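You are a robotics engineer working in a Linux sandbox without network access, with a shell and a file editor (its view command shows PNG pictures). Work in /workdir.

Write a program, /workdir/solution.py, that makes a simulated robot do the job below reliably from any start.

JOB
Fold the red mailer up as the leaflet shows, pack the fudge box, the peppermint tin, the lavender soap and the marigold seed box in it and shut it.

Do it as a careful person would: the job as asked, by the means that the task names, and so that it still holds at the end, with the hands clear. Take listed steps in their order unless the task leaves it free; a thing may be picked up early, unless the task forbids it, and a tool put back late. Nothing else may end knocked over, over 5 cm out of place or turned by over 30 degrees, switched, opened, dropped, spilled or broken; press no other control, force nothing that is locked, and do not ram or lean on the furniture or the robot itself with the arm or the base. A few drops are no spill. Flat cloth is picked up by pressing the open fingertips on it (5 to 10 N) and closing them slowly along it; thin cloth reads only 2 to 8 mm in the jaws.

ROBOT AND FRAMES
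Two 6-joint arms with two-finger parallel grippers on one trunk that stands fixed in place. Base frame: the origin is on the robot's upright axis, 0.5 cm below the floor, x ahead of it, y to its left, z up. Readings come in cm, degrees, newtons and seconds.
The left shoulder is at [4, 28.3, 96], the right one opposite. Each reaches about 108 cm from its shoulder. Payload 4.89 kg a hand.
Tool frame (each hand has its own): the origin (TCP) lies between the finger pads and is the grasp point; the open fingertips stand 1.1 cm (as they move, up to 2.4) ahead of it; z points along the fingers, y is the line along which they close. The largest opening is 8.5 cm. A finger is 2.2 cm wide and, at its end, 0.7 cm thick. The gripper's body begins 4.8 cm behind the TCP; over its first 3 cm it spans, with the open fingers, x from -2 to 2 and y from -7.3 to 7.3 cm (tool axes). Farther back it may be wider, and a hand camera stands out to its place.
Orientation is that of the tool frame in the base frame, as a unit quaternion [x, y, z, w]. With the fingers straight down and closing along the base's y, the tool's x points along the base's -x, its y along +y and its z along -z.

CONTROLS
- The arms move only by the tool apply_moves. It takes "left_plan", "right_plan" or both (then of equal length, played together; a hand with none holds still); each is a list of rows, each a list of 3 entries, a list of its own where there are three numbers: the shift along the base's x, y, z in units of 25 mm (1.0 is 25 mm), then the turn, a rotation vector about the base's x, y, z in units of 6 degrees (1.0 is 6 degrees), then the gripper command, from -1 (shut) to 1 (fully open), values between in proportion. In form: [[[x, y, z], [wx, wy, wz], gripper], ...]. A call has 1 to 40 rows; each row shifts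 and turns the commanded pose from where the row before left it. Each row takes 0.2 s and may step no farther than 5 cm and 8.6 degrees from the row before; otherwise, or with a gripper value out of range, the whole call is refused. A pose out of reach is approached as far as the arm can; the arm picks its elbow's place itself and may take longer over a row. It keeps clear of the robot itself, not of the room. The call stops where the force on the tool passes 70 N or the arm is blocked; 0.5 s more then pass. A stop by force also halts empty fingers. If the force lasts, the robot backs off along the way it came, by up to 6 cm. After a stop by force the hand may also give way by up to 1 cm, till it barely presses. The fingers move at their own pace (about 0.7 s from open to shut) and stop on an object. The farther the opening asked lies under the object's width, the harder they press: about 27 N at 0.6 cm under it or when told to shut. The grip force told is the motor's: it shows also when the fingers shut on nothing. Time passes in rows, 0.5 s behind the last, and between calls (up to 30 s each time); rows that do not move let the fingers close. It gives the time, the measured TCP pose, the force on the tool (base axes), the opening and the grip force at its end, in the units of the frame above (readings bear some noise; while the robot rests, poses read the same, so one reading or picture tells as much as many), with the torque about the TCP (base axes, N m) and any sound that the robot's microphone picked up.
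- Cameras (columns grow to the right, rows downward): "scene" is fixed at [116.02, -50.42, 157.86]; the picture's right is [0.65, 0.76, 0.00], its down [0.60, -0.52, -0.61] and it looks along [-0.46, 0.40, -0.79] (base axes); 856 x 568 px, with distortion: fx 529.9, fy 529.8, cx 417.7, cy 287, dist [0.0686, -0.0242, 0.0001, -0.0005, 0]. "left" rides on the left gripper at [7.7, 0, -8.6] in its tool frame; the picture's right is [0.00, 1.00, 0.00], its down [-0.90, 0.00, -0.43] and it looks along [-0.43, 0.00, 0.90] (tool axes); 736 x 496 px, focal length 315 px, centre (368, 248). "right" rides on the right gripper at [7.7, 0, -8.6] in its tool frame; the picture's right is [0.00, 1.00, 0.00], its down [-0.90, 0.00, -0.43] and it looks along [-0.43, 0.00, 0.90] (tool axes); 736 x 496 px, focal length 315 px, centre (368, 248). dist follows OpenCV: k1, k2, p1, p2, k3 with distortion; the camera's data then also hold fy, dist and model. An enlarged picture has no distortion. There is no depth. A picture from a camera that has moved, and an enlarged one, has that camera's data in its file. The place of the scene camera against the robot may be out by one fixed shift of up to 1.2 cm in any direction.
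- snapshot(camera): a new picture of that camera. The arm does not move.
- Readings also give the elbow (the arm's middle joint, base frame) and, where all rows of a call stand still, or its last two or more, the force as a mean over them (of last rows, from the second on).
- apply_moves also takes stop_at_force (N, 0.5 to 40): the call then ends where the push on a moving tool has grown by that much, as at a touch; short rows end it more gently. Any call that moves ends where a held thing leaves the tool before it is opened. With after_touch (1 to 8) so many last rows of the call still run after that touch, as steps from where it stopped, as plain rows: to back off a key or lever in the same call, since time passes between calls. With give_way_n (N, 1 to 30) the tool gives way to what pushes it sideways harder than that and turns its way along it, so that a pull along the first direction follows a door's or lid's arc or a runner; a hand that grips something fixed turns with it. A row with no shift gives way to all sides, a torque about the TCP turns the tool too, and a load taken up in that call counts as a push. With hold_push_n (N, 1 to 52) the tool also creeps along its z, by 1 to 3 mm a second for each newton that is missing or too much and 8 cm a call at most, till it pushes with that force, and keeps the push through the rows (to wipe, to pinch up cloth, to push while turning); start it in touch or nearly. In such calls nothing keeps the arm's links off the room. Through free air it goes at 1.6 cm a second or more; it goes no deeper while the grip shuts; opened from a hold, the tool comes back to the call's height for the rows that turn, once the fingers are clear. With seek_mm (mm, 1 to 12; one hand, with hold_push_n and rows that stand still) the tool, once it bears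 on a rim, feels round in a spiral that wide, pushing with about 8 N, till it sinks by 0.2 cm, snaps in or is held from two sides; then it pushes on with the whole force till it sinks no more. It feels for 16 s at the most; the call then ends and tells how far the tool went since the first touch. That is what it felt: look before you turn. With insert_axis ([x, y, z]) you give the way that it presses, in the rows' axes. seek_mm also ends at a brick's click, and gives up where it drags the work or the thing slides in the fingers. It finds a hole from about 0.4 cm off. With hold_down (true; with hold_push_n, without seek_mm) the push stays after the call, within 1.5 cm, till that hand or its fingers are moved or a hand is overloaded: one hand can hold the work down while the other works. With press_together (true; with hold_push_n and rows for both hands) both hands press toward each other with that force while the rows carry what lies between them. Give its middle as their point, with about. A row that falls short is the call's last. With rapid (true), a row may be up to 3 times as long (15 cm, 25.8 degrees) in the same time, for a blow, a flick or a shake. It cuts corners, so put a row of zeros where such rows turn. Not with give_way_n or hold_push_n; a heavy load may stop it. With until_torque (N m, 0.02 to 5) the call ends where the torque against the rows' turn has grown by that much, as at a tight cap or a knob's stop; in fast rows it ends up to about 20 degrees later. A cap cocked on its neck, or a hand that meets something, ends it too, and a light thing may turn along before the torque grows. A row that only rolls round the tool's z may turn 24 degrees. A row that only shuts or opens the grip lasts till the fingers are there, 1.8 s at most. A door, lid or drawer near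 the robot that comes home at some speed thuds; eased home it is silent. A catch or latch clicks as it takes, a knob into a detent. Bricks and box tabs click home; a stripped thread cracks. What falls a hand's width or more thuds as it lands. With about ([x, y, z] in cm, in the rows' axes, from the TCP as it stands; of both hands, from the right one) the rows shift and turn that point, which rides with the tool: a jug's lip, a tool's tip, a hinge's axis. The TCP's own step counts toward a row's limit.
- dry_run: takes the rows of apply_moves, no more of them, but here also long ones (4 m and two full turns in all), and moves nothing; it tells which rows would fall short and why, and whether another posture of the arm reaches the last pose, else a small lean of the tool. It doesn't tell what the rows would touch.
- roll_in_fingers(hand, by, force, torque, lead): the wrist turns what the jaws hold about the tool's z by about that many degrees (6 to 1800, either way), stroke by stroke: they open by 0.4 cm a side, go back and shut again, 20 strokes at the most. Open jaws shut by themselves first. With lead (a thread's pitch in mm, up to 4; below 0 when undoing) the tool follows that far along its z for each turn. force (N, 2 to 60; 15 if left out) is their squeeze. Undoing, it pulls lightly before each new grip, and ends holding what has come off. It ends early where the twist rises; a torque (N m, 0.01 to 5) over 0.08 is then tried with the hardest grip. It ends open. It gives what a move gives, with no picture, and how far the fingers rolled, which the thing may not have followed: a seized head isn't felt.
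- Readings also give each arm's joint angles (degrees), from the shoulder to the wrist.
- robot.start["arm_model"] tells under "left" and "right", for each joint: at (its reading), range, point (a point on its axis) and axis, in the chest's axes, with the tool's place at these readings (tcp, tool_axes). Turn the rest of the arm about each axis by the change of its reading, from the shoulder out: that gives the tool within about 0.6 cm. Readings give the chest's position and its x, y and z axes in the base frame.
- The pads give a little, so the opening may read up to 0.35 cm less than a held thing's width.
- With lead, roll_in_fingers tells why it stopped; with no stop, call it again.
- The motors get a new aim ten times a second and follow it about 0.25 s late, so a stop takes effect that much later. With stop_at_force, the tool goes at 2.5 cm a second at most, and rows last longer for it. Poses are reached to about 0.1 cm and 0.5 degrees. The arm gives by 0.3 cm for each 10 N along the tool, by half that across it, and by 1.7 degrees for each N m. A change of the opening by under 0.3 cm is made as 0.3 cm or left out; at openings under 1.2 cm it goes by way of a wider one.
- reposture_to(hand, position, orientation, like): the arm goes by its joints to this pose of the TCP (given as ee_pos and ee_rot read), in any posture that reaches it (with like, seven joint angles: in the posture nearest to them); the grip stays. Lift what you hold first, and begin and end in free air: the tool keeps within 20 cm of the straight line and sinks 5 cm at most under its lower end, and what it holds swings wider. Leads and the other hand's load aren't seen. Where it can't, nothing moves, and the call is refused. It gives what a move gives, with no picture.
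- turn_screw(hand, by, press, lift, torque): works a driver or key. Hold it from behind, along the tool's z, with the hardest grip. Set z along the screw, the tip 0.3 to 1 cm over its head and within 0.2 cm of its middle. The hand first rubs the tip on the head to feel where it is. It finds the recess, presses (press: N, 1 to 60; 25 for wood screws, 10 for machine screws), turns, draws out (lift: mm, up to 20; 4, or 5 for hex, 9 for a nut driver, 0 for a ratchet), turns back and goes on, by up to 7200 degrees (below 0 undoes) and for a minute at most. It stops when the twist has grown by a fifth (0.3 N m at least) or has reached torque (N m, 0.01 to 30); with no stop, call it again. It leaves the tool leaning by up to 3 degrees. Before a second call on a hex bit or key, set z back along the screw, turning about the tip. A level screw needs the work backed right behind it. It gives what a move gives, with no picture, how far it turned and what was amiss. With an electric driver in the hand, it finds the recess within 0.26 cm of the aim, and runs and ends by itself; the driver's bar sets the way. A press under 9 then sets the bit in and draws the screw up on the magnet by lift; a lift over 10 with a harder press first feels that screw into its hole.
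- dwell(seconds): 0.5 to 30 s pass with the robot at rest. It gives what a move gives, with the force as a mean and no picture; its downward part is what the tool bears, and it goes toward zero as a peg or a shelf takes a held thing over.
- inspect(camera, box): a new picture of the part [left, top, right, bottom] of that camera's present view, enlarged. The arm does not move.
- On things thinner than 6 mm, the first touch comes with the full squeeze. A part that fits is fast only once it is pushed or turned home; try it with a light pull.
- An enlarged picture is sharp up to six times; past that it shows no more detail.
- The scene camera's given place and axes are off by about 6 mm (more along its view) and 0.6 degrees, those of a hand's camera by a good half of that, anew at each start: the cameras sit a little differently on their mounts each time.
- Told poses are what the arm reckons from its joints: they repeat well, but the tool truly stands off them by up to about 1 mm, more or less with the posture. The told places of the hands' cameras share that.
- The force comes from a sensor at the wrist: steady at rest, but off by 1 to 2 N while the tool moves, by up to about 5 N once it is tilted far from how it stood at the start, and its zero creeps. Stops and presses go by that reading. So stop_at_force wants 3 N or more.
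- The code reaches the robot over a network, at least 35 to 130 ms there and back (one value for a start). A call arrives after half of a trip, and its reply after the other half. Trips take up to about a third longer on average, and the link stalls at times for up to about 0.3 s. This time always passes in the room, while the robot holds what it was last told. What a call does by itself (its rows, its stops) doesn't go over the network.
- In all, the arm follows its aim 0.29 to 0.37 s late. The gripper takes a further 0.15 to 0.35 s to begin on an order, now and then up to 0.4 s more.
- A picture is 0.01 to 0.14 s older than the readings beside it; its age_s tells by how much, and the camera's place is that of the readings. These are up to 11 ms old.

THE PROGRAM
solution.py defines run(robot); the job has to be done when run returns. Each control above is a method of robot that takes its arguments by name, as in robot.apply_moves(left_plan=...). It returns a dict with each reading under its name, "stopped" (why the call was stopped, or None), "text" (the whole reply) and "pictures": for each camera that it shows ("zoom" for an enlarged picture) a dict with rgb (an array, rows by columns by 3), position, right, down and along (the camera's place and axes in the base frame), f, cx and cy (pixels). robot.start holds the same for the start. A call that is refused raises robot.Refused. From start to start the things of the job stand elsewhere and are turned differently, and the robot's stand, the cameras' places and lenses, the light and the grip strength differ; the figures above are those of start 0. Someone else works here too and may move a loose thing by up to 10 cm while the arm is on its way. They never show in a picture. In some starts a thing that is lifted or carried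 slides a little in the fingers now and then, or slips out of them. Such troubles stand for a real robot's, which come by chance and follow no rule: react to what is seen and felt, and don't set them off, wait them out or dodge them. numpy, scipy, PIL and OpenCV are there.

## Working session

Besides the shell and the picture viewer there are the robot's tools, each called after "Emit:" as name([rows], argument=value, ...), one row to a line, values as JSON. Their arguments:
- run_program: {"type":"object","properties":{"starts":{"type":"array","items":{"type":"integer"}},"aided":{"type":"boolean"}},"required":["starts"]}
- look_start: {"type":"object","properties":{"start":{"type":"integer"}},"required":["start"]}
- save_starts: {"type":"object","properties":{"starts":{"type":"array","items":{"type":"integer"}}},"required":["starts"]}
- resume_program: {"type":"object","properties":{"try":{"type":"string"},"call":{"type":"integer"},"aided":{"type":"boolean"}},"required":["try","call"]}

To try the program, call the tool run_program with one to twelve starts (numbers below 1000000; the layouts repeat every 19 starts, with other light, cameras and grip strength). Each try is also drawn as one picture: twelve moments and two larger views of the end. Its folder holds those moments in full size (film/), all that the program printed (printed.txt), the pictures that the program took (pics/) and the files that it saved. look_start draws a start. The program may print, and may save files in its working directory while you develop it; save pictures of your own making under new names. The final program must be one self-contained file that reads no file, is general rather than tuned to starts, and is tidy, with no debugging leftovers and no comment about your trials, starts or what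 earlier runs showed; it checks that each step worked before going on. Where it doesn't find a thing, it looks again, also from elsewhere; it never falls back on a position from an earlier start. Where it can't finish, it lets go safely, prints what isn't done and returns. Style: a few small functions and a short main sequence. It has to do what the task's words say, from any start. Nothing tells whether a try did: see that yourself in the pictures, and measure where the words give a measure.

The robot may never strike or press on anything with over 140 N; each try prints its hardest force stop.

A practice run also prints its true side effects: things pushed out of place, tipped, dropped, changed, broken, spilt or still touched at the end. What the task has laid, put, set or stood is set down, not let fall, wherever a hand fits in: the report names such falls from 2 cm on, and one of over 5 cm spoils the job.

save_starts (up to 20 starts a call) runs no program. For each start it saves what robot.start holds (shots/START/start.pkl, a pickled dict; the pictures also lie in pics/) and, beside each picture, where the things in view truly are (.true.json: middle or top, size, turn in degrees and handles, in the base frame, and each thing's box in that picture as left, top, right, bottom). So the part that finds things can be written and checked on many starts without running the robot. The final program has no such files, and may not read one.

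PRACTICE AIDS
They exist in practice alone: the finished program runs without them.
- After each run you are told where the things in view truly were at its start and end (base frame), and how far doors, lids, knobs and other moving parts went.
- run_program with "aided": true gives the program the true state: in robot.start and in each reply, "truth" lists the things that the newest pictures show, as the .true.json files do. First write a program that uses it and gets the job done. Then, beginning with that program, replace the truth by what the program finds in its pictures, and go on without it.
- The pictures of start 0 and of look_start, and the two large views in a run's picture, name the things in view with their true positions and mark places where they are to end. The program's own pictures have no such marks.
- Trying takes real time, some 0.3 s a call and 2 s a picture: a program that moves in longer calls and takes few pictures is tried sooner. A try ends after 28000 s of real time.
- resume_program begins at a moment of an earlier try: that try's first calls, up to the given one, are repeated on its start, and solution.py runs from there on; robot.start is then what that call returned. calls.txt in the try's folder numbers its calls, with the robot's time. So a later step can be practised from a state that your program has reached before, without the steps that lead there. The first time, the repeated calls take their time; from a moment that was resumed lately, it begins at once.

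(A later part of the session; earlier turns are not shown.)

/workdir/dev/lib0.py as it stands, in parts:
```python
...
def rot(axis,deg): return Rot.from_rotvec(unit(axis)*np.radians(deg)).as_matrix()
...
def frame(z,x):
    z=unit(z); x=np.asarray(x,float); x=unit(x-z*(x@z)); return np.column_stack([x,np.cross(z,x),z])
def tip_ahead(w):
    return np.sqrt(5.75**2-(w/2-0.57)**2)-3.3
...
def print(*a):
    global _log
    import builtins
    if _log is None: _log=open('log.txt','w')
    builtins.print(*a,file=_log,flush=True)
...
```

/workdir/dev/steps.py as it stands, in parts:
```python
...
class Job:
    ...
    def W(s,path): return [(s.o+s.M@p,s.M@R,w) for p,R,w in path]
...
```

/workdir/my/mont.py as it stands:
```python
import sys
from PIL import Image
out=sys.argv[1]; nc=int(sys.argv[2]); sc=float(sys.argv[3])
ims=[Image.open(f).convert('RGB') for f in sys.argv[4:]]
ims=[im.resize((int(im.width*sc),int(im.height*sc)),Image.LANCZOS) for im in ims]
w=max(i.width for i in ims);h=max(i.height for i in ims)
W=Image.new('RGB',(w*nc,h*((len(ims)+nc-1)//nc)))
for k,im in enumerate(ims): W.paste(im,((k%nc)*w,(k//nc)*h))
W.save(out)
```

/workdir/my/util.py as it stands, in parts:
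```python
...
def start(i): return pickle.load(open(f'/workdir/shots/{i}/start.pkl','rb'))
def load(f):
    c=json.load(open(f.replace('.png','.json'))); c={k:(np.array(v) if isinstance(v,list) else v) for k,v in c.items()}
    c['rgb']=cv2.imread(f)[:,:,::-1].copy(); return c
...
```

```bash
cd /workdir && cat dev/steps.py dev/e1.py my/util.py my/show.sh my/tab.py
```

```text
HAND={1:'right',-1:'left'}
def V(x,y,z=0.): return np.array([x,y,z],float)
def cs(a): return np.cos(np.radians(a)),np.sin(np.radians(a))
def tool(cam,lean=V(0,0)):
    R=frame(-Z,cam); n=np.linalg.norm(lean)
    return rot(np.cross(Z,lean),n)@R if n>1e-6 else R
def tip(p,R,w=0,lx=0,ly=0): return (p-R@[lx,ly,tip_ahead(w)],R,w)
def up(pose,dz): return (pose[0]+dz*Z,pose[1],pose[2])
def at_z(pose,z): return up(pose,z+2.4-pose[0][2])
class Job:
    def __init__(s,robot):
        s.robot=robot; s.g=Rig(robot); s.zt=ZT
        s.sc=robot.start['pictures'].get('scene')
        if s.sc is None:
            r=robot.snapshot(camera='scene'); s.g.take(r); s.sc=r['pictures']['scene']
        s.locate()
    def locate(s):
        c,M=s.g.mailer(); s.o=V(c[0],c[1],s.zt); s.M=M
    def W(s,path): return [(s.o+s.M@p,s.M@R,w) for p,R,w in path]
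    def go(s,side,path,tag=None,**kw):
        r=s.g.go(**{HAND[side]:s.W(path)},**kw)
        if tag: s.say(side,tag)
        return r
    def here(s,side):
        h=HAND[side]; return (s.M.T@(s.g.p[h]-s.o),s.M.T@s.g.R[h],s.g.w[h])
    def say(s,side,tag):
        g=s.g; r=g.r; h=HAND[side]; m=g.T['red mailer']
        extra=[l for l in r['text'].split('\n') if not l.startswith(('left','right','time','chest'))]
        print(f"[{tag}] t={r['time_s']} d={s.M.T@(np.array(r[h+'_ee_pos'])-g.p[h])} F={(s.M.T@r[h+'_ft_force']).round(1)} w={r[h+'_gripper_width']} hold={r[HAND[-side]+'_ft_force'][2]}",
            (s.M.T@(m['centre']-s.o)).round(1),m['yaw'],m['tilt'],' '.join(''.join(x[0] for x in n.split())+'='+str(round(t['now'])) for n,t in sorted(g.T.items()) if 'now' in t and n in g.fresh and abs(t['now'])>0.5),*extra)
    def dwell(s,side,t,tag=None):
        s.g.take(s.robot.dwell(seconds=t))
        if tag: s.say(side,tag)
    def pic(s,p=V(0,0,6),half=14): s.g.take(zoom(s.robot,s.sc,'scene',s.o+s.M@p,half))
    def travel(s,side,pose,z):
        a=s.here(side)
        return [at_z(a,max(z,a[0][2]-2.4)),at_z(pose,z),pose]

def side_hold(s): return tip(V(15*s,0,0.3),tool(s*X,35*s*X),5,1.1)
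def base_hold(s): return tip(V(3.3*s,0.5,0.3),tool(-Y,V(8*s,-15)),0)
def hold(j,s,pose,z=12):
    j.go(s,j.travel(s,up(pose,1.2),z))
    j.go(s,[up(pose,-1.2)],'hold',step=0.6)
def pry(edge,n,cam,press):
    t=np.cross(Z,n); R0=tool(cam)
    def corner(k,out,z,yaw,roll,back=0):
        R=rot(t,back)@rot(Z,yaw)@rot(n,roll)@R0
        return tip(edge+k*1.7*t+out*n+z*Z,R,2,-1.1*np.sign(cam@n),k*1.7*np.sign(R0[:,1]@t))
    return corner,[corner(1,1,1,10,0),corner(1,1,-.12,10,0),corner(1,-press,-.12,10,0),corner(1,-press,.65,10,11),corner(1,-press,.65,0,11),corner(-1,-press,0,-10,11)]
def lift_arc(corner,L,press,angles,back):
    out=[]
    for a in angles:
        c,s=cs(a); f=min(1,((L-press)*s-0.5)/1.5)
        out.append(corner(-1,(L-press)*c-L-0.008*back*f,(L-press)*s-0.5,-10*(1-f),11*(1-f),back*f))
    return out
def front_wall(j,s,x):
    corner,path=pry(V(x,-11.9),-Y,-Y,0.4)
    j.go(s,j.travel(s,path[0],10))
    j.go(s,path[1:3],'pry in',step=0.5)
    j.go(s,path[3:]+lift_arc(corner,6.25,0.4,(10,15,20,30),25),'pried',step=0.6,turn=5)
    R=tool(-Y,-25*Y)
    def face(a,r=4.5):
        c,n=cs(a); return tip(V(x,-5.65-r*c-.15*n,.15+r*n-.15*c),R,2,-1.1)
    j.go(s,[face(40,5.4),face(55,4.9)]+[face(a) for a in (70,85,100,115,128,139)],'over',step=1.5)
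    j.dwell(s,4,'held')
    j.go(s,[face(a) for a in (120,100,80,60)]+[face(60,8)],'off',step=2)
def back_wall(j,s,x):
    corner,path=pry(V(x,28.5),Y,-Y,0.3)
    j.go(s,j.travel(s,path[0],10))
    j.go(s,path[1:3],'pry in',step=0.5)
    j.go(s,path[3:]+lift_arc(corner,22.85,0.3,(3,5,10,15),12),'pried',step=1,turn=5)
    R=tool(-Y,12*Y)
    def face(a,r=20.5):
        c,n=cs(a); return tip(V(x,5.65+r*c+.15*n,.15+r*n-.15*c),R,2,1.1)
    j.go(s,[face(22,22.4),face(30,22.1),face(40,21.6),face(50,21),face(60)],'60',step=2)
    j.go(s,[face(a) for a in range(70,141,10)]+[face(142)],'over',step=4)
    j.dwell(s,4,'held'); j.pic()
    j.go(s,[face(a) for a in range(130,69,-10)]+[face(70,27)],'off',step=4)
def ear(j,s,e,wall=81,top=150):
    hy=5.65+2.5/np.tan(np.radians(wall))
    def pose(a,r=4.0):
        c,n=cs(a); f=np.clip((a-75)/60,0,1)
        cc,cn=cs(35*f); lc,ln=cs(60*f)
        R=tool(V(s*cc,-e*cn),(35-10*f)*V(s*lc,-e*ln))
        return tip(V(s*(9+r*c),e*(hy-r*n),2.3),R)
    start=pose(-35,4.8); out=(start[0]+4*s*X,start[1],0)
    gate=tip(V(18*s,0,3),start[1])
    j.go(s,[gate,out,start],'behind')
    j.go(s,[pose(a) for a in (-10,15,35,55,75)],'ear 90',step=1.6)
    j.go(s,[pose(a) for a in (90,105,120,top-10)],'ear over',step=1.6)
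    j.dwell(s,4,'held'); j.pic(V(8*s,0,5),9)
    j.go(s,[pose(a) for a in (120,105,90,75,60)]+[gate],'off',step=2)
def raise_side(j,s):
    corner,path=pry(V(22.2*s,0),s*X,s*X,0.3)
    j.go(s,j.travel(s,path[0],3))
    j.go(s,path[1:3],'pry in',step=0.5)
    j.go(s,path[3:]+lift_arc(corner,12.9,0.3,(5,10,15,20),15),'pried',step=0.8,turn=5)
    R=tool(s*X,15*s*X)
    def face(a,r=10.5):
        c,n=cs(a); return tip(V(s*(9.33+r*c+.15*n),0,.15+r*n-.15*c),R,2,-1.1)
    j.go(s,[face(30,12.3),face(40,11.8),face(50,11),face(60)],'60',step=2)
    j.go(s,[face(75)],'75',step=2)
    j.go(s,[face(92)],'90',step=2)
    j.dwell(s,2,'held'); j.pic(V(8*s,0,5),9)
    j.go(s,[face(75),face(60),face(45),face(40,16)],'off',step=3)
def roll_side(j,s):
    def grip(xi,z,w,lean):
        R=tool(-Y,V(s*lean,-12)); k=np.sign(R[0,1]*s)
        return tip(V(s*xi,-0.3,z),R,w,0,-k*w/2)
    def push(a,r=10):
        c,n=cs(a); return grip(9.33+r*c+1.2,.15+r*n,4.3,15)
    j.go(s,j.travel(s,push(35,15),8)+[push(35,11)],'at side')
    j.go(s,[push(a) for a in (50,65,80,90)],'up',step=2)
    for xi,z,w,lean in ((8.5,9.8,4.3,15),(6.8,8.8,4.3,15),(5.6,7,4.3,15),(5.6,5.5,4.2,12),(6.4,4.2,3.3,6),(7.6,3.2,2,0),(8.3,3,1.3,0),(9,3,0,0)):
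        j.go(s,[grip(xi,z,w,lean)]*2,f'roll {xi} {z}',step=1)
        if z in (7,4.2) or w==0: j.pic(V(8*s,0,5),7)
    j.go(s,[grip(7.5,3,3,0)]*4+[grip(7.5,10,3,0)],'released')
ZT=73.65
def run(robot):
    j=Job(robot); g=j.g
    RR=tool(-Y)
    cr=tip(V(14.08+1.4,-5.7-1.15,0.05),RR); cl=tip(V(-14.08-1.4,5.7+1.15,0.05),RR)
    cr=tip(V(14.08+.75,-5.7-1.15,0.05),RR); cl=tip(V(-14.08-.75,5.7+1.15,0.05),RR)
    off=lambda p,d:(p[0]+d,p[1],p[2])
    g.go(left=j.W([off(cl,V(-.7,.7,10)),off(cl,V(-.7,.7,1))]),right=j.W([off(cr,V(.7,-.7,10)),off(cr,V(.7,-.7,1))]))
    g.go(left=j.W([off(cl,V(-.7,.7,0)),cl]),right=j.W([off(cr,V(.7,-.7,0)),cr]),step=0.5)
    o0,M0=j.o.copy(),j.M.copy(); L=[];R=[]
    for f in np.linspace(0,1,16)[1:]:
        j.o=o0+f*(V(58,-3,ZT)-o0); j.M=rot(Z,44*f)@M0; L+=j.W([cl]); R+=j.W([cr])
    g.go(left=L,right=R); j.say(1,'caged')
    g.go(left=j.W([off(cl,V(-.7,.7,0.2)),off(cl,V(-.7,.7,5))]),right=j.W([off(cr,V(.7,-.7,0.2)),off(cr,V(.7,-.7,5))])); j.say(1,'free')
    j.locate()
    hold(j,1,side_hold(1),5)
    front_wall(j,-1,5.5)
    j.locate()
    back_wall(j,-1,3.5)
    j.locate()
    j.go(-1,[tip(V(-20,8,26),tool(-Y)),tip(V(-18,0,10),tool(-X,-35*X))])
    ear(j,-1,1); ear(j,-1,-1)
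    j.pic()
import json,pickle,numpy as np,cv2
def truth(i):
    T={}
    for c in ['left','right','scene']:
        for t in json.load(open(f'/workdir/shots/{i}/pics/000_{c}.true.json'))['things']: T[t['name']]=t
    return T
def start(i): return pickle.load(open(f'/workdir/shots/{i}/start.pkl','rb'))
def load(f):
    c=json.load(open(f.replace('.png','.json'))); c={k:(np.array(v) if isinstance(v,list) else v) for k,v in c.items()}
    c['rgb']=cv2.imread(f)[:,:,::-1].copy(); return c
def proj(c,P):
    d=np.asarray(P,float)-c['position']; z=d@c['along']; x=d@c['right']/z; y=d@c['down']/z
    if 'dist' in c:
        k1,k2,p1,p2,k3=c['dist']; r=x*x+y*y; s=1+k1*r+k2*r*r+k3*r**3
        x,y=x*s+2*p1*x*y+p2*(r+2*x*x),y*s+p1*(r+2*y*y)+2*p2*x*y
        x=np.where(r>1.5,1e3,x)
    x=np.where(z<1,1e3,x)
    return np.stack([c['cx']+c['f']*x,c['cy']+c.get('fy',c['f'])*y],-1)
def warp(c,P):
    uv=proj(c,P).astype(np.float32); return cv2.remap(c['rgb'],uv[...,0]-.5,uv[...,1]-.5,cv2.INTER_LINEAR)
d=$(ls -d /workdir/runs/* | tail -1); cat $d/log.txt | sed 's/  */ /g; s/\[ /[/g'; tail -1 $d/calls.txt; python3 /workdir/my/mont.py /workdir/my/a.png ${1:-2} ${2:-0.7} $d/pics/*zoom.png
import json,pickle,sys
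for i in map(int,sys.argv[1:]):
    T={}
    for c in ['left','right','scene']:
        for t in json.load(open(f'shots/{i}/pics/000_{c}.true.json'))['things']: T[t['name']]=t
    d=pickle.load(open(f'shots/{i}/start.pkl','rb'))
    print(i,'cam',d['pictures']['scene']['position'],'L',d['left_ee_pos'],'R',d['right_ee_pos'])
    for n in ['red mailer','mailer leaflet','fudge box','peppermint tin','lavender soap','marigold seed box']:
        t=T.get(n)
        if t: print('   ',n[:10],t['centre'],t['size'],t['yaw'],end=';')
        if n=='mailer leaflet': print()
    print()
```

View /workdir/start0/pics/000_scene.png

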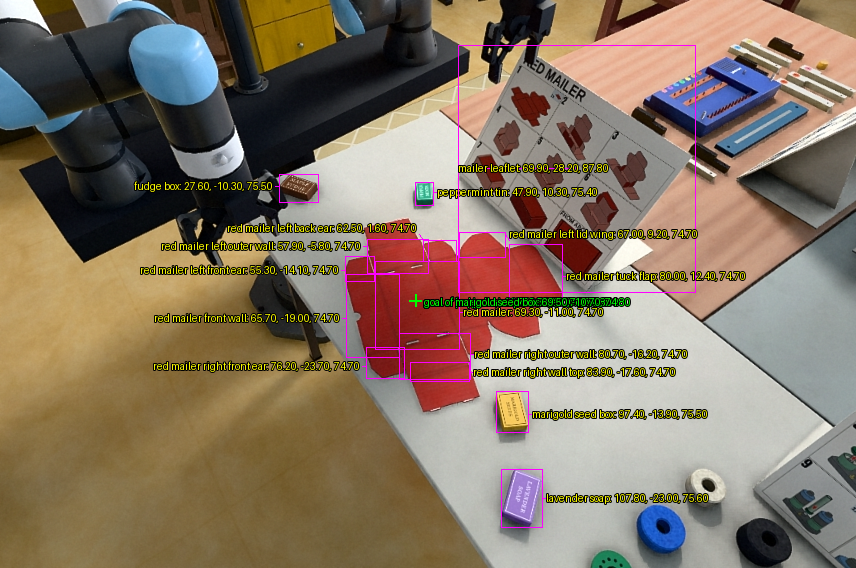

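```bash
cd /workdir && python3 my/tab.py $(seq 0 18) && cat runs/011_start55/log.txt | sed 's/  */ /g' | cut -c1-260 && python3 -c "
import json
for t in json.load(open('shots/0/pics/000_scene.true.json'))['things']: print(t)
"
```

```text
0 cam [116.02 -50.42 157.86] L [59.52, 20.84, 107.13] R [59.63, -35.04, 101.11]
    red mailer [69.3, -11.0, 74.7] [18.6, 11.3, 0.3] -24.0;    mailer lea [69.9, 28.2, 87.8] [42.0, 19.3, 26.5] -7.0;
    fudge box [27.6, -10.3, 75.5] [7.4, 4.4, 2.0] 25.0;    peppermint [47.9, 10.3, 75.4] [5.9, 3.8, 1.8] 142.0;    lavender s [107.8, -23.0, 75.6] [6.8, 4.4, 2.1] -62.0;    marigold s [97.4, -13.9, 75.5] [6.1, 4.0, 1.9] -35.0;
1 cam [128.91 -18.29 149.  ] L [63.43, 22.8, 103.87] R [55.42, -31.21, 98.21]
    red mailer [72.5, -5.5, 73.9] [18.6, 11.3, 0.3] -10.0;    mailer lea [74.1, 36.5, 87.0] [42.0, 19.3, 26.5] -6.0;
    fudge box [33.3, 6.1, 74.8] [6.9, 4.1, 2.2] 86.0;    peppermint [44.1, -11.5, 74.7] [5.8, 3.7, 1.8] 99.0;    lavender s [96.2, 6.9, 74.8] [6.3, 4.0, 2.2] 144.0;    marigold s [103.5, -3.6, 74.7] [5.6, 3.7, 1.9] 76.0;
2 cam [ 14.86   7.37 156.47] L [60.12, 17.83, 107.32] R [56.41, -36.34, 97.75]
    red mailer [69.4, -14.2, 74.6] [18.6, 11.3, 0.3] -43.0;
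    fudge box [42.9, 11.1, 75.5] [6.6, 3.9, 2.1] 129.0;    peppermint [68.3, 14.9, 75.3] [6.1, 3.9, 1.7] -149.0;    lavender s [91.8, -31.8, 75.4] [6.9, 4.4, 1.9] -92.0;    marigold s [103.8, -39.2, 75.4] [5.9, 3.9, 1.9] 35.0;
3 cam [154.54 -42.82 163.76] L [67.15, 18.32, 97.01] R [62.91, -26.96, 101.82]
    red mailer [69.7, -4.1, 73.7] [18.6, 11.3, 0.3] -1.0;    mailer lea [79.2, 35.0, 86.9] [42.0, 19.3, 26.5] -4.0;
    fudge box [33.9, -8.0, 74.6] [6.5, 3.9, 2.0] -54.0;    peppermint [49.2, 14.8, 74.5] [6.7, 4.3, 1.9] -118.0;    lavender s [89.2, -14.9, 74.6] [6.5, 4.2, 1.9] -79.0;    marigold s [101.6, 2.8, 74.4] [6.5, 4.3, 1.7] -19.0;
4 cam [146.66 -63.02 157.75] L [60.04, 16.14, 107.28] R [59.43, -23.93, 105.6]
    red mailer [66.6, -9.6, 74.7] [18.6, 11.3, 0.3] -13.0;    mailer lea [74.1, 35.8, 87.8] [42.0, 19.3, 26.5] -6.0;
    fudge box [34.7, -2.3, 75.6] [7.3, 4.4, 2.1] 23.0;    peppermint [50.5, 12.4, 75.4] [6.7, 4.3, 1.7] -73.0;    lavender s [94.9, 3.5, 75.6] [6.4, 4.0, 2.0] -106.0;    marigold s [96.2, -8.4, 75.5] [6.0, 4.0, 1.9] -112.0;
5 cam [141.17 -18.99 138.35] L [69.5, 25.22, 98.07] R [69.25, -30.61, 100.5]
    red mailer [73.9, -4.4, 74.7] [18.6, 11.3, 0.3] 18.0;    mailer lea [68.5, 36.1, 87.8] [42.0, 19.3, 26.5] -1.0;
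    fudge box [42.8, 13.9, 75.6] [7.3, 4.4, 2.1] -149.0;    peppermint [44.3, 0.2, 75.5] [6.0, 3.9, 1.9] 156.0;    lavender s [102.8, -14.0, 75.5] [6.9, 4.4, 1.9] 33.0;    marigold s [101.2, -5.8, 75.5] [5.7, 3.8, 1.9] -26.0;
6 cam [136.19 -26.58 144.4 ] L [65.42, 23.63, 108.1] R [49.62, -25.99, 106.04]
    red mailer [70.0, -5.0, 75.1] [18.6, 11.3, 0.3] -19.0;    mailer lea [72.7, 34.2, 88.2] [42.0, 19.3, 26.5] 4.0;
    fudge box [45.5, 1.7, 75.9] [6.9, 4.2, 2.0] 76.0;    peppermint [39.9, -15.2, 75.8] [6.2, 4.0, 1.7] -154.0;    lavender s [97.3, -1.6, 76.0] [7.1, 4.5, 2.1] -21.0;    marigold s [94.3, 13.2, 75.9] [6.3, 4.2, 1.9] 13.0;
7 cam [153.14 -45.75 171.86] L [58.02, 16.58, 99.69] R [50.92, -23.43, 104.35]
    red mailer [63.4, -5.1, 75.0] [18.6, 11.3, 0.3] -36.0;    mailer lea [75.9, 33.2, 88.2] [42.0, 19.3, 26.5] 0.0;
    fudge box [33.6, -14.4, 75.8] [7.4, 4.4, 1.9] -28.0;    peppermint [39.4, -3.9, 75.7] [5.8, 3.7, 1.7] 94.0;    lavender s [104.2, -13.9, 75.9] [7.0, 4.4, 2.0] 93.0;    marigold s [96.8, 5.4, 75.8] [6.0, 4.0, 1.9] 174.0;
8 cam [124.16 -35.33 151.44] L [66.8, 19.26, 102.67] R [52.48, -37.99, 105.36]
    red mailer [68.8, -9.1, 75.1] [18.6, 11.3, 0.3] 20.0;    mailer lea [64.0, 32.9, 88.2] [42.0, 19.3, 26.5] -1.0;
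    fudge box [26.8, -10.3, 76.0] [7.2, 4.3, 2.1] 65.0;    peppermint [35.1, 2.4, 75.9] [6.7, 4.3, 1.8] -82.0;    lavender s [97.8, -12.0, 76.0] [6.6, 4.2, 2.1] 101.0;    marigold s [90.7, -20.8, 75.8] [6.1, 4.1, 1.7] 28.0;
9 cam [  35.92 -111.04  138.55] L [46.79, -7.64, 107.05] R [46.5, -61.66, 107.07]
    red mailer [70.5, -40.2, 74.7] [18.6, 11.3, 0.3] -123.0;
    fudge box [79.7, 3.7, 75.6] [7.1, 4.2, 2.1] 54.0;    peppermint [75.8, -5.4, 75.5] [6.7, 4.3, 1.9] -6.0;    lavender s [73.3, -66.4, 75.5] [7.1, 4.5, 2.0] -54.0;    marigold s [71.6, -81.5, 75.4] [5.8, 3.9, 1.7] -171.0;
10 cam [139.25 -26.1  133.02] L [53.26, 27.42, 97.74] R [67.37, -32.91, 108.15]
    red mailer [72.3, 3.9, 74.3] [18.6, 11.3, 0.3] 18.0;    mailer lea [65.7, 44.1, 87.5] [42.0, 19.3, 26.5] 2.0;
    fudge box [39.7, -0.9, 75.2] [7.5, 4.5, 2.0] -174.0;    peppermint [48.1, -7.7, 75.1] [6.5, 4.2, 1.8] 82.0;    lavender s [89.6, -4.7, 75.2] [7.0, 4.4, 2.1] -150.0;    marigold s [101.8, 13.1, 75.1] [6.0, 4.0, 1.8] 48.0;
11 cam [117.85 -33.58 158.79] L [53.94, 15.21, 98.77] R [62.59, -26.03, 102.77]
    red mailer [71.0, -7.5, 74.3] [18.6, 11.3, 0.3] -12.0;    mailer lea [67.2, 34.8, 87.4] [42.0, 19.3, 26.5] 1.0;
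    fudge box [30.1, -8.2, 75.1] [7.5, 4.5, 2.0] 38.0;    peppermint [43.5, -15.7, 75.0] [5.8, 3.7, 1.8] 93.0;    lavender s [105.2, -6.6, 75.2] [6.7, 4.2, 2.1] 12.0;    marigold s [92.7, 10.8, 75.1] [5.9, 3.9, 1.9] 132.0;
12 cam [120.58 -78.85 139.33] L [55.92, 3.9, 103.4] R [56.36, -42.98, 99.48]
    red mailer [64.1, -28.5, 74.2] [18.6, 11.3, 0.3] 15.0;    mailer lea [67.0, 15.1, 87.3] [42.0, 19.3, 26.5] -5.0;
    fudge box [44.6, -4.8, 75.0] [7.5, 4.5, 1.9] -112.0;    peppermint [32.0, -23.0, 75.0] [5.8, 3.8, 1.8] -24.0;    lavender s [94.2, -35.1, 75.1] [7.0, 4.5, 2.1] 33.0;    marigold s [103.3, -9.3, 74.9] [5.9, 3.9, 1.8] -49.0;
13 cam [118.81 -51.25 136.6 ] L [69.38, 18.3, 99.87] R [57.17, -22.9, 104.33]
    red mailer [62.1, 5.6, 73.7] [18.6, 11.3, 0.3] -171.0;    mailer lea [71.5, 31.5, 86.9] [42.0, 19.3, 26.5] -1.0;
    fudge box [31.7, -17.3, 74.6] [7.5, 4.5, 2.0] 98.0;    peppermint [41.3, -7.0, 74.4] [5.9, 3.8, 1.7] -176.0;    lavender s [87.1, -11.5, 74.5] [6.6, 4.2, 1.9] 130.0;    marigold s [97.3, 0.1, 74.5] [6.1, 4.0, 1.8] 81.0;
14 cam [  85.96 -104.18  158.06] L [47.09, -5.72, 101.16] R [47.97, -58.7, 108.66]
    red mailer [58.1, -49.9, 75.0] [18.6, 11.3, 0.3] -31.0;
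    fudge box [46.5, -18.3, 75.9] [7.1, 4.3, 2.1] 9.0;    peppermint [57.1, -20.5, 75.7] [6.2, 4.0, 1.7] 172.0;    lavender s [93.9, -58.4, 75.9] [6.6, 4.2, 2.1] -160.0;    marigold s [77.4, -76.0, 75.7] [6.3, 4.2, 1.7] -101.0;
15 cam [155.86 -49.16 158.94] L [71.34, 33.26, 101.02] R [61.42, -25.54, 103.61]
    red mailer [67.7, -5.6, 73.7] [18.6, 11.3, 0.3] -9.0;    mailer lea [68.4, 38.2, 86.8] [42.0, 19.3, 26.5] 4.0;
    fudge box [41.2, -14.4, 74.5] [6.7, 4.0, 2.0] 69.0;    peppermint [40.9, 14.2, 74.4] [6.4, 4.2, 1.7] 110.0;    lavender s [102.8, 0.6, 74.5] [6.1, 3.9, 2.0] -70.0;    marigold s [95.5, 11.9, 74.4] [5.7, 3.8, 1.8] 49.0;
16 cam [134.62 -25.54 145.95] L [70.73, 21.67, 99.12] R [65.28, -41.77, 97.51]
    red mailer [65.3, -7.8, 74.0] [18.6, 11.3, 0.3] 2.0;    mailer lea [69.7, 32.5, 87.1] [42.0, 19.3, 26.5] -2.0;
    fudge box [36.1, -20.1, 74.8] [6.8, 4.1, 2.0] -16.0;    peppermint [43.9, 4.2, 74.7] [5.8, 3.8, 1.8] 127.0;    lavender s [105.0, -12.7, 74.8] [6.3, 4.0, 2.0] -98.0;    marigold s [93.5, -3.8, 74.8] [5.8, 3.9, 1.9] -144.0;
17 cam [121.36 -33.49 159.3 ] L [56.25, 19.8, 102.24] R [66.4, -27.51, 97.33]
    red mailer [54.5, 0.7, 73.8] [18.6, 11.3, 0.3] -109.0;    mailer lea [72.0, 36.1, 86.9] [42.0, 19.3, 26.5] -4.0;
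    fudge box [34.1, -12.2, 74.6] [6.7, 4.0, 1.8] 161.0;    peppermint [37.5, 14.6, 74.5] [6.5, 4.2, 1.7] 40.0;    lavender s [94.4, 14.3, 74.7] [6.2, 3.9, 2.1] -48.0;    marigold s [105.2, -10.5, 74.5] [6.0, 4.0, 1.7] 95.0;
18 cam [ 15.19   0.   157.4 ] L [56.0, -2.79, 100.93] R [38.4, -51.18, 101.58]
    red mailer [61.7, -35.9, 74.0] [18.6, 11.3, 0.3] -56.0;    mailer lea [90.6, -5.9, 87.1] [42.0, 19.3, 26.5] -47.0;
    fudge box [35.1, -15.0, 74.8] [7.4, 4.5, 1.9] 168.0;    peppermint [44.7, 0.7, 74.8] [6.2, 4.0, 1.9] 1.0;    lavender s [92.7, -58.3, 74.8] [7.1, 4.5, 1.9] 131.0;    marigold s [90.3, -36.5, 74.7] [5.8, 3.9, 1.8] -142.0;
[caged] t=8.3 d=[ 0.01 -0.08 0.04] F=[-0.6 -0.3 0.5] w=0.0 hold=0.3 [ 0.1 -0. 0.1] -65.0 0 
[free] t=9.7 d=[-0.07 -0.06 0.03] F=[-0.2 -0.5 -0.3] w=0.0 hold=0.9 [ 0.1 -0. 0.1] -65.0 0 
[hold] t=15.3 d=[0.03 0.01 1.03] F=[-5.9 -5.1 25.9] w=5.03 hold=0.7 [0. 0.1 0.1] -65.0 0 
[pry in] t=20.9 d=[ 0.08 -0.18 0.11] F=[-0.3 -5.5 2. ] w=2.0 hold=25.6 [-0. 0.2 0.1] -65.0 0 
[pried] t=25.2 d=[ 0.04 -0.25 0.04] F=[-3.4 -7.6 -1.4] w=2.0 hold=23.6 [0.2 0.8 0.5] -67.0 2 fw=24 rbe=2 rfe=1 rlw=2 row=2 rwt=2
[over] t=27.6 d=[0.16 0.02 0.32] F=[-1.2 -2.1 4.8] w=2.0 hold=23.0 [0.4 1.5 0.1] -68.0 0 fw=125 rbe=1 rfe=1 rlw=1 rwt=1
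[held] t=32.2 d=[0.16 0.04 0.3 ] F=[-1. -1.6 4.8] w=2.0 hold=22.9 [0.4 1.5 0.1] -68.0 0 fw=125 rbe=1 rfe=1 rlw=1 rwt=1
[off] t=34.2 d=[0.04 0.03 0.03] F=[-1.7 1.3 0.2] w=2.0 hold=23.6 [0.3 1.4 0.1] -68.0 0 fw=72 rbe=1 rfe=1 rlw=1 rwt=1
[pry in] t=40.5 d=[-0.06 0.18 0.13] F=[-1.6 3.5 0.7] w=2.0 hold=24.2 [-0. -0.1 0.1] -68.0 0 fw=72 rbe=1 rfe=1 rlw=1 rwt=1
[pried] t=41.9 d=[-0.04 0.61 -4.82] F=[0.6 0.4 1.2] w=2.0 hold=24.4 [-0. -0.1 0.1] -68.0 0 fw=72 rbe=1 rfe=1 rlw=1 rwt=1
[60] t=44.7 d=[-0.05 0.64 -4.89] F=[ 0.4 -0.1 1.2] w=2.0 hold=24.2 [-0. -0.1 0.1] -68.0 0 fw=72 rbe=1 rfe=1 rlw=1 rwt=1
[over] t=47.3 d=[-0.1 0.63 -4.95] F=[ 0.1 -0.4 0.4] w=2.0 hold=24.6 [-0. -0.1 0.1] -68.0 0 fw=72 rbe=1 rfe=1 rlw=1 rwt=1
[held] t=51.9 d=[-0.1 0.64 -4.94] F=[ 0.1 -0.2 0.4] w=2.0 hold=24.6 [-0. -0.1 0.1] -68.0 0 fw=72 rbe=1 rfe=1 rlw=1 rwt=1
[off] t=54.8 d=[-0.09 0.58 -4.92] F=[ 1.4 -0.2 1.2] w=2.0 hold=24.5 [-0. -0.1 0.1] -68.0 0 fw=72 rbe=1 rfe=1 rlw=1 rwt=1
STOP stopped in row 5 (left hand): the force on the tool passed its limit at 76 N (the readings are from after the stop); the commanded pose is now the measured one
[behind] t=61.0 d=[0. 0. 0.] F=[-3.7 -0.7 2.6] w=0.0 hold=5.7 [0.1 0.4 0.1] -69.0 0 rbe=1 rfe=1 rwt=1 stops so far: 1, the hardest at 76 N stopped in row 5 (left hand): the force on the tool passed its limit at 76 N (the readings are from after the stop); the 
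[ear 90] t=63.8 d=[ 0.02 -0.03 -0.17] F=[-1.8 0.2 -3. ] w=0.0 hold=5.2 [0.3 0.6 0.1] -70.0 0 rbe=1 rfe=1 rwt=1 stops so far: 1, the hardest at 76 N
[ear over] t=66.1 d=[ 0.08 -0.04 -0.19] F=[-2.5 -0.1 -1.2] w=0.0 hold=5.5 [0.3 0.6 0.1] -70.0 0 rbe=1 rfe=1 rwt=1 stops so far: 1, the hardest at 76 N
[held] t=70.7 d=[ 0.07 -0.04 -0.18] F=[-2.6 0.1 -1.3] w=0.0 hold=5.8 [0.3 0.6 0.1] -70.0 0 rbe=1 rfe=1 rwt=1 stops so far: 1, the hardest at 76 N
[off] t=74.2 d=[ 0.09 -0.07 -0.14] F=[-1.4 0.1 -3.3] w=0.0 hold=5.8 [0.3 0.6 0.1] -70.0 0 rbe=1 rfe=1 rwt=1 stops so far: 1, the hardest at 76 N
[behind] t=76.2 d=[ 0.08 0. -0.14] F=[-2. -0.3 -2.8] w=0.0 hold=5.6 [0.3 0.6 0.1] -70.0 0 fw=71 rbe=1 rfe=1 rwt=1 stops so far: 1, the hardest at 76 N
[ear 90] t=78.4 d=[-0.1 0.02 0.05] F=[-6.4 -0.7 0.2] w=0.0 hold=4.5 [1.1 3.1 0.1] -80.0 0 fw=81 lfe=7 rbe=1 rfe=1 rwt=1 stops so far: 1, the hardest at 76 N
[ear over] t=80.7 d=[ 0. -0.04 -0.07] F=[-0.1 -1. 0. ] w=0.0 hold=5.3 [6. 4.9 0.1] -88.0 0 fw=60 rbe=1 rfe=1 rwt=1 stops so far: 1, the hardest at 76 N
[held] t=85.3 d=[ 0.01 0.01 -0.06] F=[ 0.7 -0.9 -0.2] w=0.0 hold=5.7 [6. 4.9 0.1] -88.0 0 fw=60 rbe=1 rfe=1 rwt=1 stops so far: 1, the hardest at 76 N
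[off] t=88.8 d=[ 0.05 -0.05 -0.14] F=[-1.7 -0.4 -3.1] w=0.0 hold=5.9 [5.9 5. 0.1] -89.0 0 fw=60 rbe=1 rfe=1 rwt=1 stops so far: 1, the hardest at 76 N
{'name': 'red mailer', 'centre': [69.3, -11.0, 74.7], 'size': [18.6, 11.3, 0.3], 'yaw': -24.0, 'tilt': 0, 'foot_top_z': [74.5, 74.8], 'box': [375, 261, 459, 349]}
{'name': 'fudge box', 'centre': [27.6, -10.3, 75.5], 'size': [7.4, 4.4, 2.0], 'yaw': 25.0, 'tilt': 0, 'foot_top_z': [74.5, 76.6], 'box': [279, 174, 318, 202]}
{'name': 'red mailer inside', 'top': [69.5, -10.7, 74.8], 'size': [14.2, 8.6], 'yaw': -24.0}
{'name': 'peppermint tin', 'centre': [47.9, 10.3, 75.4], 'size': [5.9, 3.8, 1.8], 'yaw': 142.0, 'tilt': 0, 'foot_top_z': [74.5, 76.3], 'box': [415, 182, 433, 205]}
{'name': 'lavender soap', 'centre': [107.8, -23.0, 75.6], 'size': [6.8, 4.4, 2.1], 'yaw': -62.0, 'tilt': 0, 'foot_top_z': [74.5, 76.7], 'box': [501, 469, 542, 527]}
{'name': 'marigold seed box', 'centre': [97.4, -13.9, 75.5], 'size': [6.1, 4.0, 1.9], 'yaw': -35.0, 'tilt': 0, 'foot_top_z': [74.5, 76.4], 'box': [496, 391, 528, 432]}
{'name': 'mailer leaflet', 'centre': [69.9, 28.2, 87.8], 'size': [42.0, 19.3, 26.5], 'yaw': -7.0, 'tilt': 0, 'foot_top_z': [74.5, 101.1], 'box': [458, 45, 695, 292]}
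{'name': 'red mailer front wall', 'centre': [65.7, -19.0, 74.7], 'moves': 'turns', 'axis': [-0.91, 0.41, 0.0], 'pivot': [67.0, -16.2, 74.7], 'now': 0.0, 'shut_open': [90.0, 0.0], 'box': [346, 274, 399, 357]}
{'name': 'red mailer right front ear', 'centre': [76.2, -23.7, 74.7], 'handles': [[78.1, -24.1, 74.7]], 'moves': 'turns', 'axis': [-0.41, -0.91, 0.0], 'pivot': [73.8, -22.8, 74.7], 'now': -0.0, 'shut_open': [90.0, 0.0], 'box': [366, 347, 404, 378]}
{'name': 'red mailer left front ear', 'centre': [55.3, -14.1, 74.7], 'handles': [[53.7, -13.0, 74.7]], 'moves': 'turns', 'axis': [0.41, 0.91, 0.0], 'pivot': [57.5, -15.4, 74.7], 'now': -0.0, 'shut_open': [90.0, 0.0], 'box': [345, 256, 374, 281]}
{'name': 'red mailer left lid wing', 'centre': [67.0, 9.2, 74.7], 'handles': [[65.4, 11.2, 74.7]], 'moves': 'turns', 'axis': [0.41, 0.91, 0.0], 'pivot': [69.0, 8.1, 74.7], 'now': 0.0, 'shut_open': [90.0, 0.0], 'box': [459, 232, 505, 257]}
{'name': 'red mailer left back ear', 'centre': [62.5, 1.6, 74.7], 'handles': [[60.5, 2.1, 74.7]], 'moves': 'turns', 'axis': [0.41, 0.91, 0.0], 'pivot': [64.8, 0.8, 74.7], 'now': 0.0, 'shut_open': [90.0, 0.0], 'box': [423, 240, 456, 261]}
{'name': 'red mailer right outer wall', 'centre': [80.7, -16.2, 74.7], 'moves': 'turns', 'axis': [-0.41, -0.91, 0.0], 'pivot': [77.8, -14.9, 74.7], 'now': -0.0, 'shut_open': [90.0, 0.0], 'box': [399, 333, 470, 379]}
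{'name': 'red mailer tuck flap', 'centre': [80.0, 12.4, 74.7], 'handles': [[80.8, 14.2, 74.7]], 'moves': 'turns', 'axis': [0.91, -0.41, 0.0], 'pivot': [78.8, 9.8, 74.7], 'now': -0.0, 'shut_open': [90.0, 0.0], 'box': [509, 244, 562, 306]}
{'name': 'red mailer left outer wall', 'centre': [57.9, -5.8, 74.7], 'moves': 'turns', 'axis': [0.41, 0.91, 0.0], 'pivot': [60.8, -7.2, 74.7], 'now': -0.0, 'shut_open': [90.0, 0.0], 'box': [367, 239, 428, 273]}
{'name': 'red mailer right wall top', 'centre': [83.9, -17.6, 74.7], 'moves': 'turns', 'axis': [-0.41, -0.91, 0.0], 'pivot': [83.6, -17.5, 74.7], 'now': 0.0, 'shut_open': [90.0, 0.0], 'box': [410, 362, 469, 381]}
```

```bash
cd /workdir && python3 -c "
import pickle
for i in (0,9):
  d=pickle.load(open(f'shots/{i}/start.pkl','rb'))
  print(d.keys())
  for h in ('left','right'):
    m=d['arm_model'][h]
    print(h,m)
    print(d[h+'_joint angles'],d[h+'_ee_pos'],d[h+'_ee_rot'],d[h+'_elbow'])
  print(d['chest position'],d['chest axes'])
"; cat my/geo.py | head -40; cat runs/011_start55/calls.txt | cut -c1-200 | head -20
```

```text
dict_keys(['stopped', 'text', 'time_s', 'left_ee_pos', 'left_ee_rot', 'left_ft_force', 'left_torque', 'left_gripper_width', 'left_grasp_force', 'left_joint angles', 'left_elbow', 'right_ee_pos', 'right_ee_rot', 'right_ft_force', 'right_torque', 'right_gripper_width', 'right_grasp_force', 'right_joint angles', 'right_elbow', 'chest position', 'chest axes', 'pictures', 'arm_model'])
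left {'at': [8.13, 9.94, 0.0, 89.66, 99.56, 90.03, 8.14], 'range': [[-170.0, 170.0], [-95.0, 112.0], [0.0, 0.0], [2.0, 164.0], [-66.0, 273.0], [-170.0, 170.0], [-175.0, 175.0]], 'point': [[6.0, 42.0, 0.0], [4.05, 28.34, 0.0], [4.05, 28.34, 0.0], [13.16, 40.27, 41.86], [51.43, 34.8, 35.33], [49.63, 22.23, 35.33], [59.53, 20.82, 25.32]], 'axis': [[0.0, 0.0, -1.0], [0.1414, 0.99, 0.0], [0.0, 0.0, 0.0], [0.1414, 0.99, 0.0], [-0.1414, -0.99, 0.0], [0.99, -0.1414, -0.0006], [0.0005, -0.0007, 1.0]], 'slides': [False, False, False, False, False, False, False], 'tcp': [59.52, 20.83, 11.12], 'tool_axes': [[-1.0, -0.0001, 0.0005], [-0.0001, 1.0, 0.0007], [-0.0005, 0.0007, -1.0]]}
[8.1, 9.9, 0.0, 89.7, 99.6, 90.0, 8.1] [59.52, 20.84, 107.13] [0.0, 1.0, 0.0, 0.0] [13.19, 40.28, 137.91]
right {'at': [-6.97, 7.24, 0.0, 101.85, 109.06, 89.98, -6.97], 'range': [[-170.0, 170.0], [-95.0, 112.0], [0.0, 0.0], [2.0, 164.0], [-66.0, 273.0], [-170.0, 170.0], [-175.0, 175.0]], 'point': [[6.0, -42.0, 0.0], [7.67, -28.3, 0.0], [7.67, -28.3, 0.0], [11.4, -41.96, 42.16], [48.17, -46.45, 29.33], [49.71, -33.84, 29.33], [59.63, -35.05, 19.33]], 'axis': [[0.0, 0.0, 1.0], [0.1213, 0.9926, 0.0], [0.0, 0.0, 0.0], [0.1213, 0.9926, 0.0], [-0.1213, -0.9926, 0.0], [-0.9926, 0.1213, 0.0007], [-0.0007, 0.0005, -1.0]], 'slides': [False, False, False, False, False, False, False], 'tcp': [59.62, -35.04, 5.12], 'tool_axes': [[-1.0, -0.0002, 0.0007], [-0.0002, 1.0, 0.0005], [-0.0007, 0.0005, -1.0]]}
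[-7.0, 7.2, 0.0, 101.9, 109.1, 90.0, -7.0] [59.63, -35.04, 101.11] [0.0, 1.0, 0.0, 0.0] [11.41, -42.0, 138.21]
[-0.0, 0.01, 96.0] [[1.0, 0.0, 0.0], [0.0, 1.0, 0.0], [0.0, 0.0, 1.0]]
dict_keys(['stopped', 'text', 'time_s', 'left_ee_pos', 'left_ee_rot', 'left_ft_force', 'left_torque', 'left_gripper_width', 'left_grasp_force', 'left_joint angles', 'left_elbow', 'right_ee_pos', 'right_ee_rot', 'right_ft_force', 'right_torque', 'right_gripper_width', 'right_grasp_force', 'right_joint angles', 'right_elbow', 'chest position', 'chest axes', 'pictures', 'arm_model'])
left {'at': [38.55, 19.11, 0.0, 78.11, 97.26, 89.99, 38.52], 'range': [[-170.0, 170.0], [-95.0, 112.0], [0.0, 0.0], [2.0, 164.0], [-66.0, 273.0], [-170.0, 170.0], [-175.0, 175.0]], 'point': [[6.0, 42.0, 0.0], [-2.6, 31.21, 0.0], [-2.6, 31.21, 0.0], [16.44, 32.78, 40.16], [46.86, 8.55, 35.23], [38.94, -1.38, 35.23], [46.77, -7.62, 25.24]], 'axis': [[0.0, 0.0, -1.0], [0.6232, 0.7821, 0.0], [0.0, 0.0, 0.0], [0.6232, 0.7821, 0.0], [-0.6232, -0.7821, 0.0], [0.7821, -0.6232, 0.0007], [-0.0005, 0.0005, 1.0]], 'slides': [False, False, False, False, False, False, False], 'tcp': [46.78, -7.63, 11.04], 'tool_axes': [[-1.0, 0.0006, -0.0005], [0.0005, 1.0, -0.0005], [0.0005, -0.0005, -1.0]]}
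[38.5, 19.1, 0.0, 78.1, 97.3, 90.0, 38.5] [46.79, -7.64, 107.05] [0.0, 1.0, 0.0, 0.0] [16.41, 32.79, 136.22]
right {'at': [-43.11, -7.6, 0.0, 107.7, 100.15, 90.16, -43.07], 'range': [[-170.0, 170.0], [-95.0, 112.0], [0.0, 0.0], [2.0, 164.0], [-66.0, 273.0], [-170.0, 170.0], [-175.0, 175.0]], 'point': [[6.0, -42.0, 0.0], [15.43, -31.93, 0.0], [15.43, -31.93, 0.0], [2.38, -37.65, 42.13], [30.55, -64.02, 35.25], [39.23, -54.75, 35.25], [46.52, -61.61, 25.26]], 'axis': [[0.0, 0.0, 1.0], [0.6834, 0.73, 0.0], [0.0, 0.0, 0.0], [0.6834, 0.73, 0.0], [-0.6834, -0.73, 0.0], [-0.73, 0.6834, -0.0009], [-0.0013, -0.0026, -1.0]], 'slides': [False, False, False, False, False, False, False], 'tcp': [46.5, -61.65, 11.06], 'tool_axes': [[-1.0, 0.0007, 0.0013], [0.0007, 1.0, -0.0026], [-0.0013, -0.0026, -1.0]]}
[-43.1, -7.6, 0.0, 107.7, 100.2, 90.2, -43.1] [46.5, -61.66, 107.07] [0.0, 1.0, -0.002, -0.001] [2.4, -37.59, 138.11]
[0.01, -0.02, 95.98] [[1.0, 0.0, 0.0], [0.0, 1.0, 0.0], [0.0, 0.0, 1.0]]
import json,numpy as np
from collections import defaultdict
A=defaultdict(list)
for i in range(19):
    T={}
    for c in ['left','right','scene']:
        for t in json.load(open(f'shots/{i}/pics/000_{c}.true.json'))['things']: T[t['name']]=t
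    m=T['red mailer']; c=np.array(m['centre']); a=np.radians(m['yaw'])
    R=np.array([[np.cos(a),-np.sin(a),0],[np.sin(a),np.cos(a),0],[0,0,1]])
    for n,t in T.items():
        if 'pivot' in t:
            A[n].append(np.r_[(t['pivot']-c)@R,(t['centre']-c)@R,((t['handles'][0]-c)@R if 'handles' in t else [0,0,0]),t['axis']@R])
np.set_printoptions(precision=2,suppress=True,linewidth=200)
for n,v in sorted(A.items()): print(f'{n:30s}',len(v),np.mean(v,0),np.std(v,0)[:2])
1 3.0 s apply_moves
2 4.6 s apply_moves
3 8.3 s apply_moves
4 9.7 s apply_moves
5 13.5 s apply_moves
6 15.3 s apply_moves
7 18.9 s apply_moves
8 20.9 s apply_moves
9 25.2 s apply_moves
10 27.6 s apply_moves
11 32.2 s dwell
12 34.2 s apply_moves
13 38.6 s apply_moves
14 40.5 s apply_moves
15 41.9 s apply_moves
16 44.7 s apply_moves
17 47.3 s apply_moves
18 51.9 s dwell
19 52.0 s inspect
20 54.8 s apply_moves
```

```bash
cd /workdir && cat > dev/kin.py <<'EOF'
def arm(side,p,R):
    """Joint angles, link points and reach margin (vectorised). side=+1 right."""
    m=np.array([1,side,1.]); B=np.array([6,-42,96.])
    z=R[...,2]*m; x=R[...,0]*m; W=p*m-24.2*z-B
    dot=lambda a,b:(a*b).sum(-1)
    psi=np.arctan2(W[...,1],W[...,0])-np.arcsin(np.minimum(1,13.4/np.hypot(W[...,0],W[...,1])))
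    e=np.stack([np.cos(psi),np.sin(psi),0*psi],-1); n=np.cross(Z,e)
    a=np.cross(z,n); a/=np.linalg.norm(a,axis=-1,keepdims=True)+1e-9
    P=W-10*a; r,h=dot(P,e),P[...,2]; d=np.hypot(r,h)
    q3=np.arccos(np.clip((d*d-42.5**2-39.2**2)/(2*42.5*39.2),-1,1))
    q2=np.arctan2(r,h)-np.arctan2(39.2*np.sin(q3),42.5+39.2*np.cos(q3))
    q4=q2+q3+np.arctan2(a[...,2],dot(a,e))
    q6=np.arctan2(dot(np.cross(x,a),z),-dot(a,x))
    q=np.degrees(np.stack([psi,q2,q3,q4,np.arccos(np.clip(dot(z,n),-1,1)),q6],-1))
    E=42.5*(np.sin(q2)[...,None]*e+np.cos(q2)[...,None]*Z)
    pts=np.stack([E+0.7*n,P-12.7*n,P,W],-2)
    return q,(pts+B)*m,81.7-d
def spheres(side,p,R,w):
    q,J,reach=arm(side,p,R); E,F,P,W=(J[...,k,:] for k in range(4))
    out=[(E+(F-E)*f,5) for f in (0,.2,.4,.6,.8,1)]+[((F+P)/2,4.5),(P,6),(W,6)]
    t=tip_ahead(w)
    loc=[(0,0,-17,4.2),(0,0,-13,4.2),(0,0,-9.5,4),(8.3,0,-9.8,2.2),(5,0,-10,1.7),(-4.5,0,-9,1.9)]
    for k in(-1,1): loc+=[(0,k*(w/2+.4),t-1.1,1.1),(0,k*(w/2+1),t-3.2,1.4),(0,k*(w/3+2.4),-3.5,1.9),(0,k*(w/8+4.3),-6.2,2.1)]
    out+=[(p+R@np.array(l[:3]),l[3]) for l in loc]
    return np.stack([c for c,_ in out],-2),np.array([r for _,r in out])
EOF
cat dev/lib0.py dev/kin.py > /tmp/k.py; cat >> /tmp/k.py <<'EOF'
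import pickle,builtins
for i in (0,9):
  d=pickle.load(open(f'shots/{i}/start.pkl','rb'))
  for s,h in ((1,'right'),(-1,'left')):
    builtins.print(arm(s,np.array(d[h+'_ee_pos']),Rot.from_quat(d[h+'_ee_rot']).as_matrix()),d[h+'_joint angles'],d[h+'_elbow'])
M=rot(Z,-68)
for roll in (0,11):
  builtins.print(arm(-1,np.array([59.5,-2.7,76])+M@[3.5,29.5,0],M@rot(Z,10)@rot(Y,roll)@frame(-Z,-Y)))
EOF
python3 /tmp/k.py
```

```text
(array([ -6.95,   7.24, 101.89, 109.14,  90.  ,  -6.95]), array([[ 11.4 , -41.95, 138.16],
       [ 48.17, -46.44, 125.31],
       [ 49.7 , -33.83, 125.31],
       [ 59.63, -35.04, 125.31]]), np.float64(30.161000364331315)) [-7.0, 7.2, 0.0, 101.9, 109.1, 90.0, -7.0] [11.41, -42.0, 138.21]
(array([ 8.11,  9.92, 89.68, 99.6 , 90.  ,  8.11]), array([[ 13.15,  40.27, 137.87],
       [ 51.41,  34.82, 131.33],
       [ 49.62,  22.25, 131.33],
       [ 59.52,  20.84, 131.33]]), np.float64(23.72244834009431)) [8.1, 9.9, 0.0, 89.7, 99.6, 90.0, 8.1] [13.19, 40.28, 137.91]
(array([-43.07,  -7.59, 107.68, 100.17,  90.25, -43.07]), array([[  2.38, -37.66, 138.13],
       [ 30.57, -64.01, 131.26],
       [ 39.24, -54.73, 131.26],
       [ 46.55, -61.56, 131.27]]), np.float64(33.42184909397994)) [-43.1, -7.6, 0.0, 107.7, 100.2, 90.2, -43.1] [2.4, -37.59, 138.11]
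(array([38.55, 19.15, 78.02, 97.18, 90.  , 38.55]), array([[ 16.47,  32.76, 136.15],
       [ 46.88,   8.52, 131.25],
       [ 38.97,  -1.41, 131.25],
       [ 46.79,  -7.64, 131.25]]), np.float64(18.184401138137943)) [38.5, 19.1, 0.0, 78.1, 97.3, 90.0, 38.5] [16.41, 32.79, 136.22]
(array([ 15.63,  73.26,  28.58, 101.84,  90.  ,  47.63]), array([[ 45.01,  30.36, 108.24],
       [ 81.95,  20.03, 100.2 ],
       [ 78.53,   7.8 , 100.2 ],
       [ 88.16,   5.11, 100.2 ]]), np.float64(2.5245470992765746))
(array([17.55, 86.41,  0.  , 77.99, 97.11, 50.07]), array([[ 46.23,  28.54,  98.66],
       [ 85.01,  16.28, 101.22],
       [ 81.18,   4.17, 101.22],
       [ 90.61,   1.19,  99.76]]), np.float64(-1.54856797944241))
```

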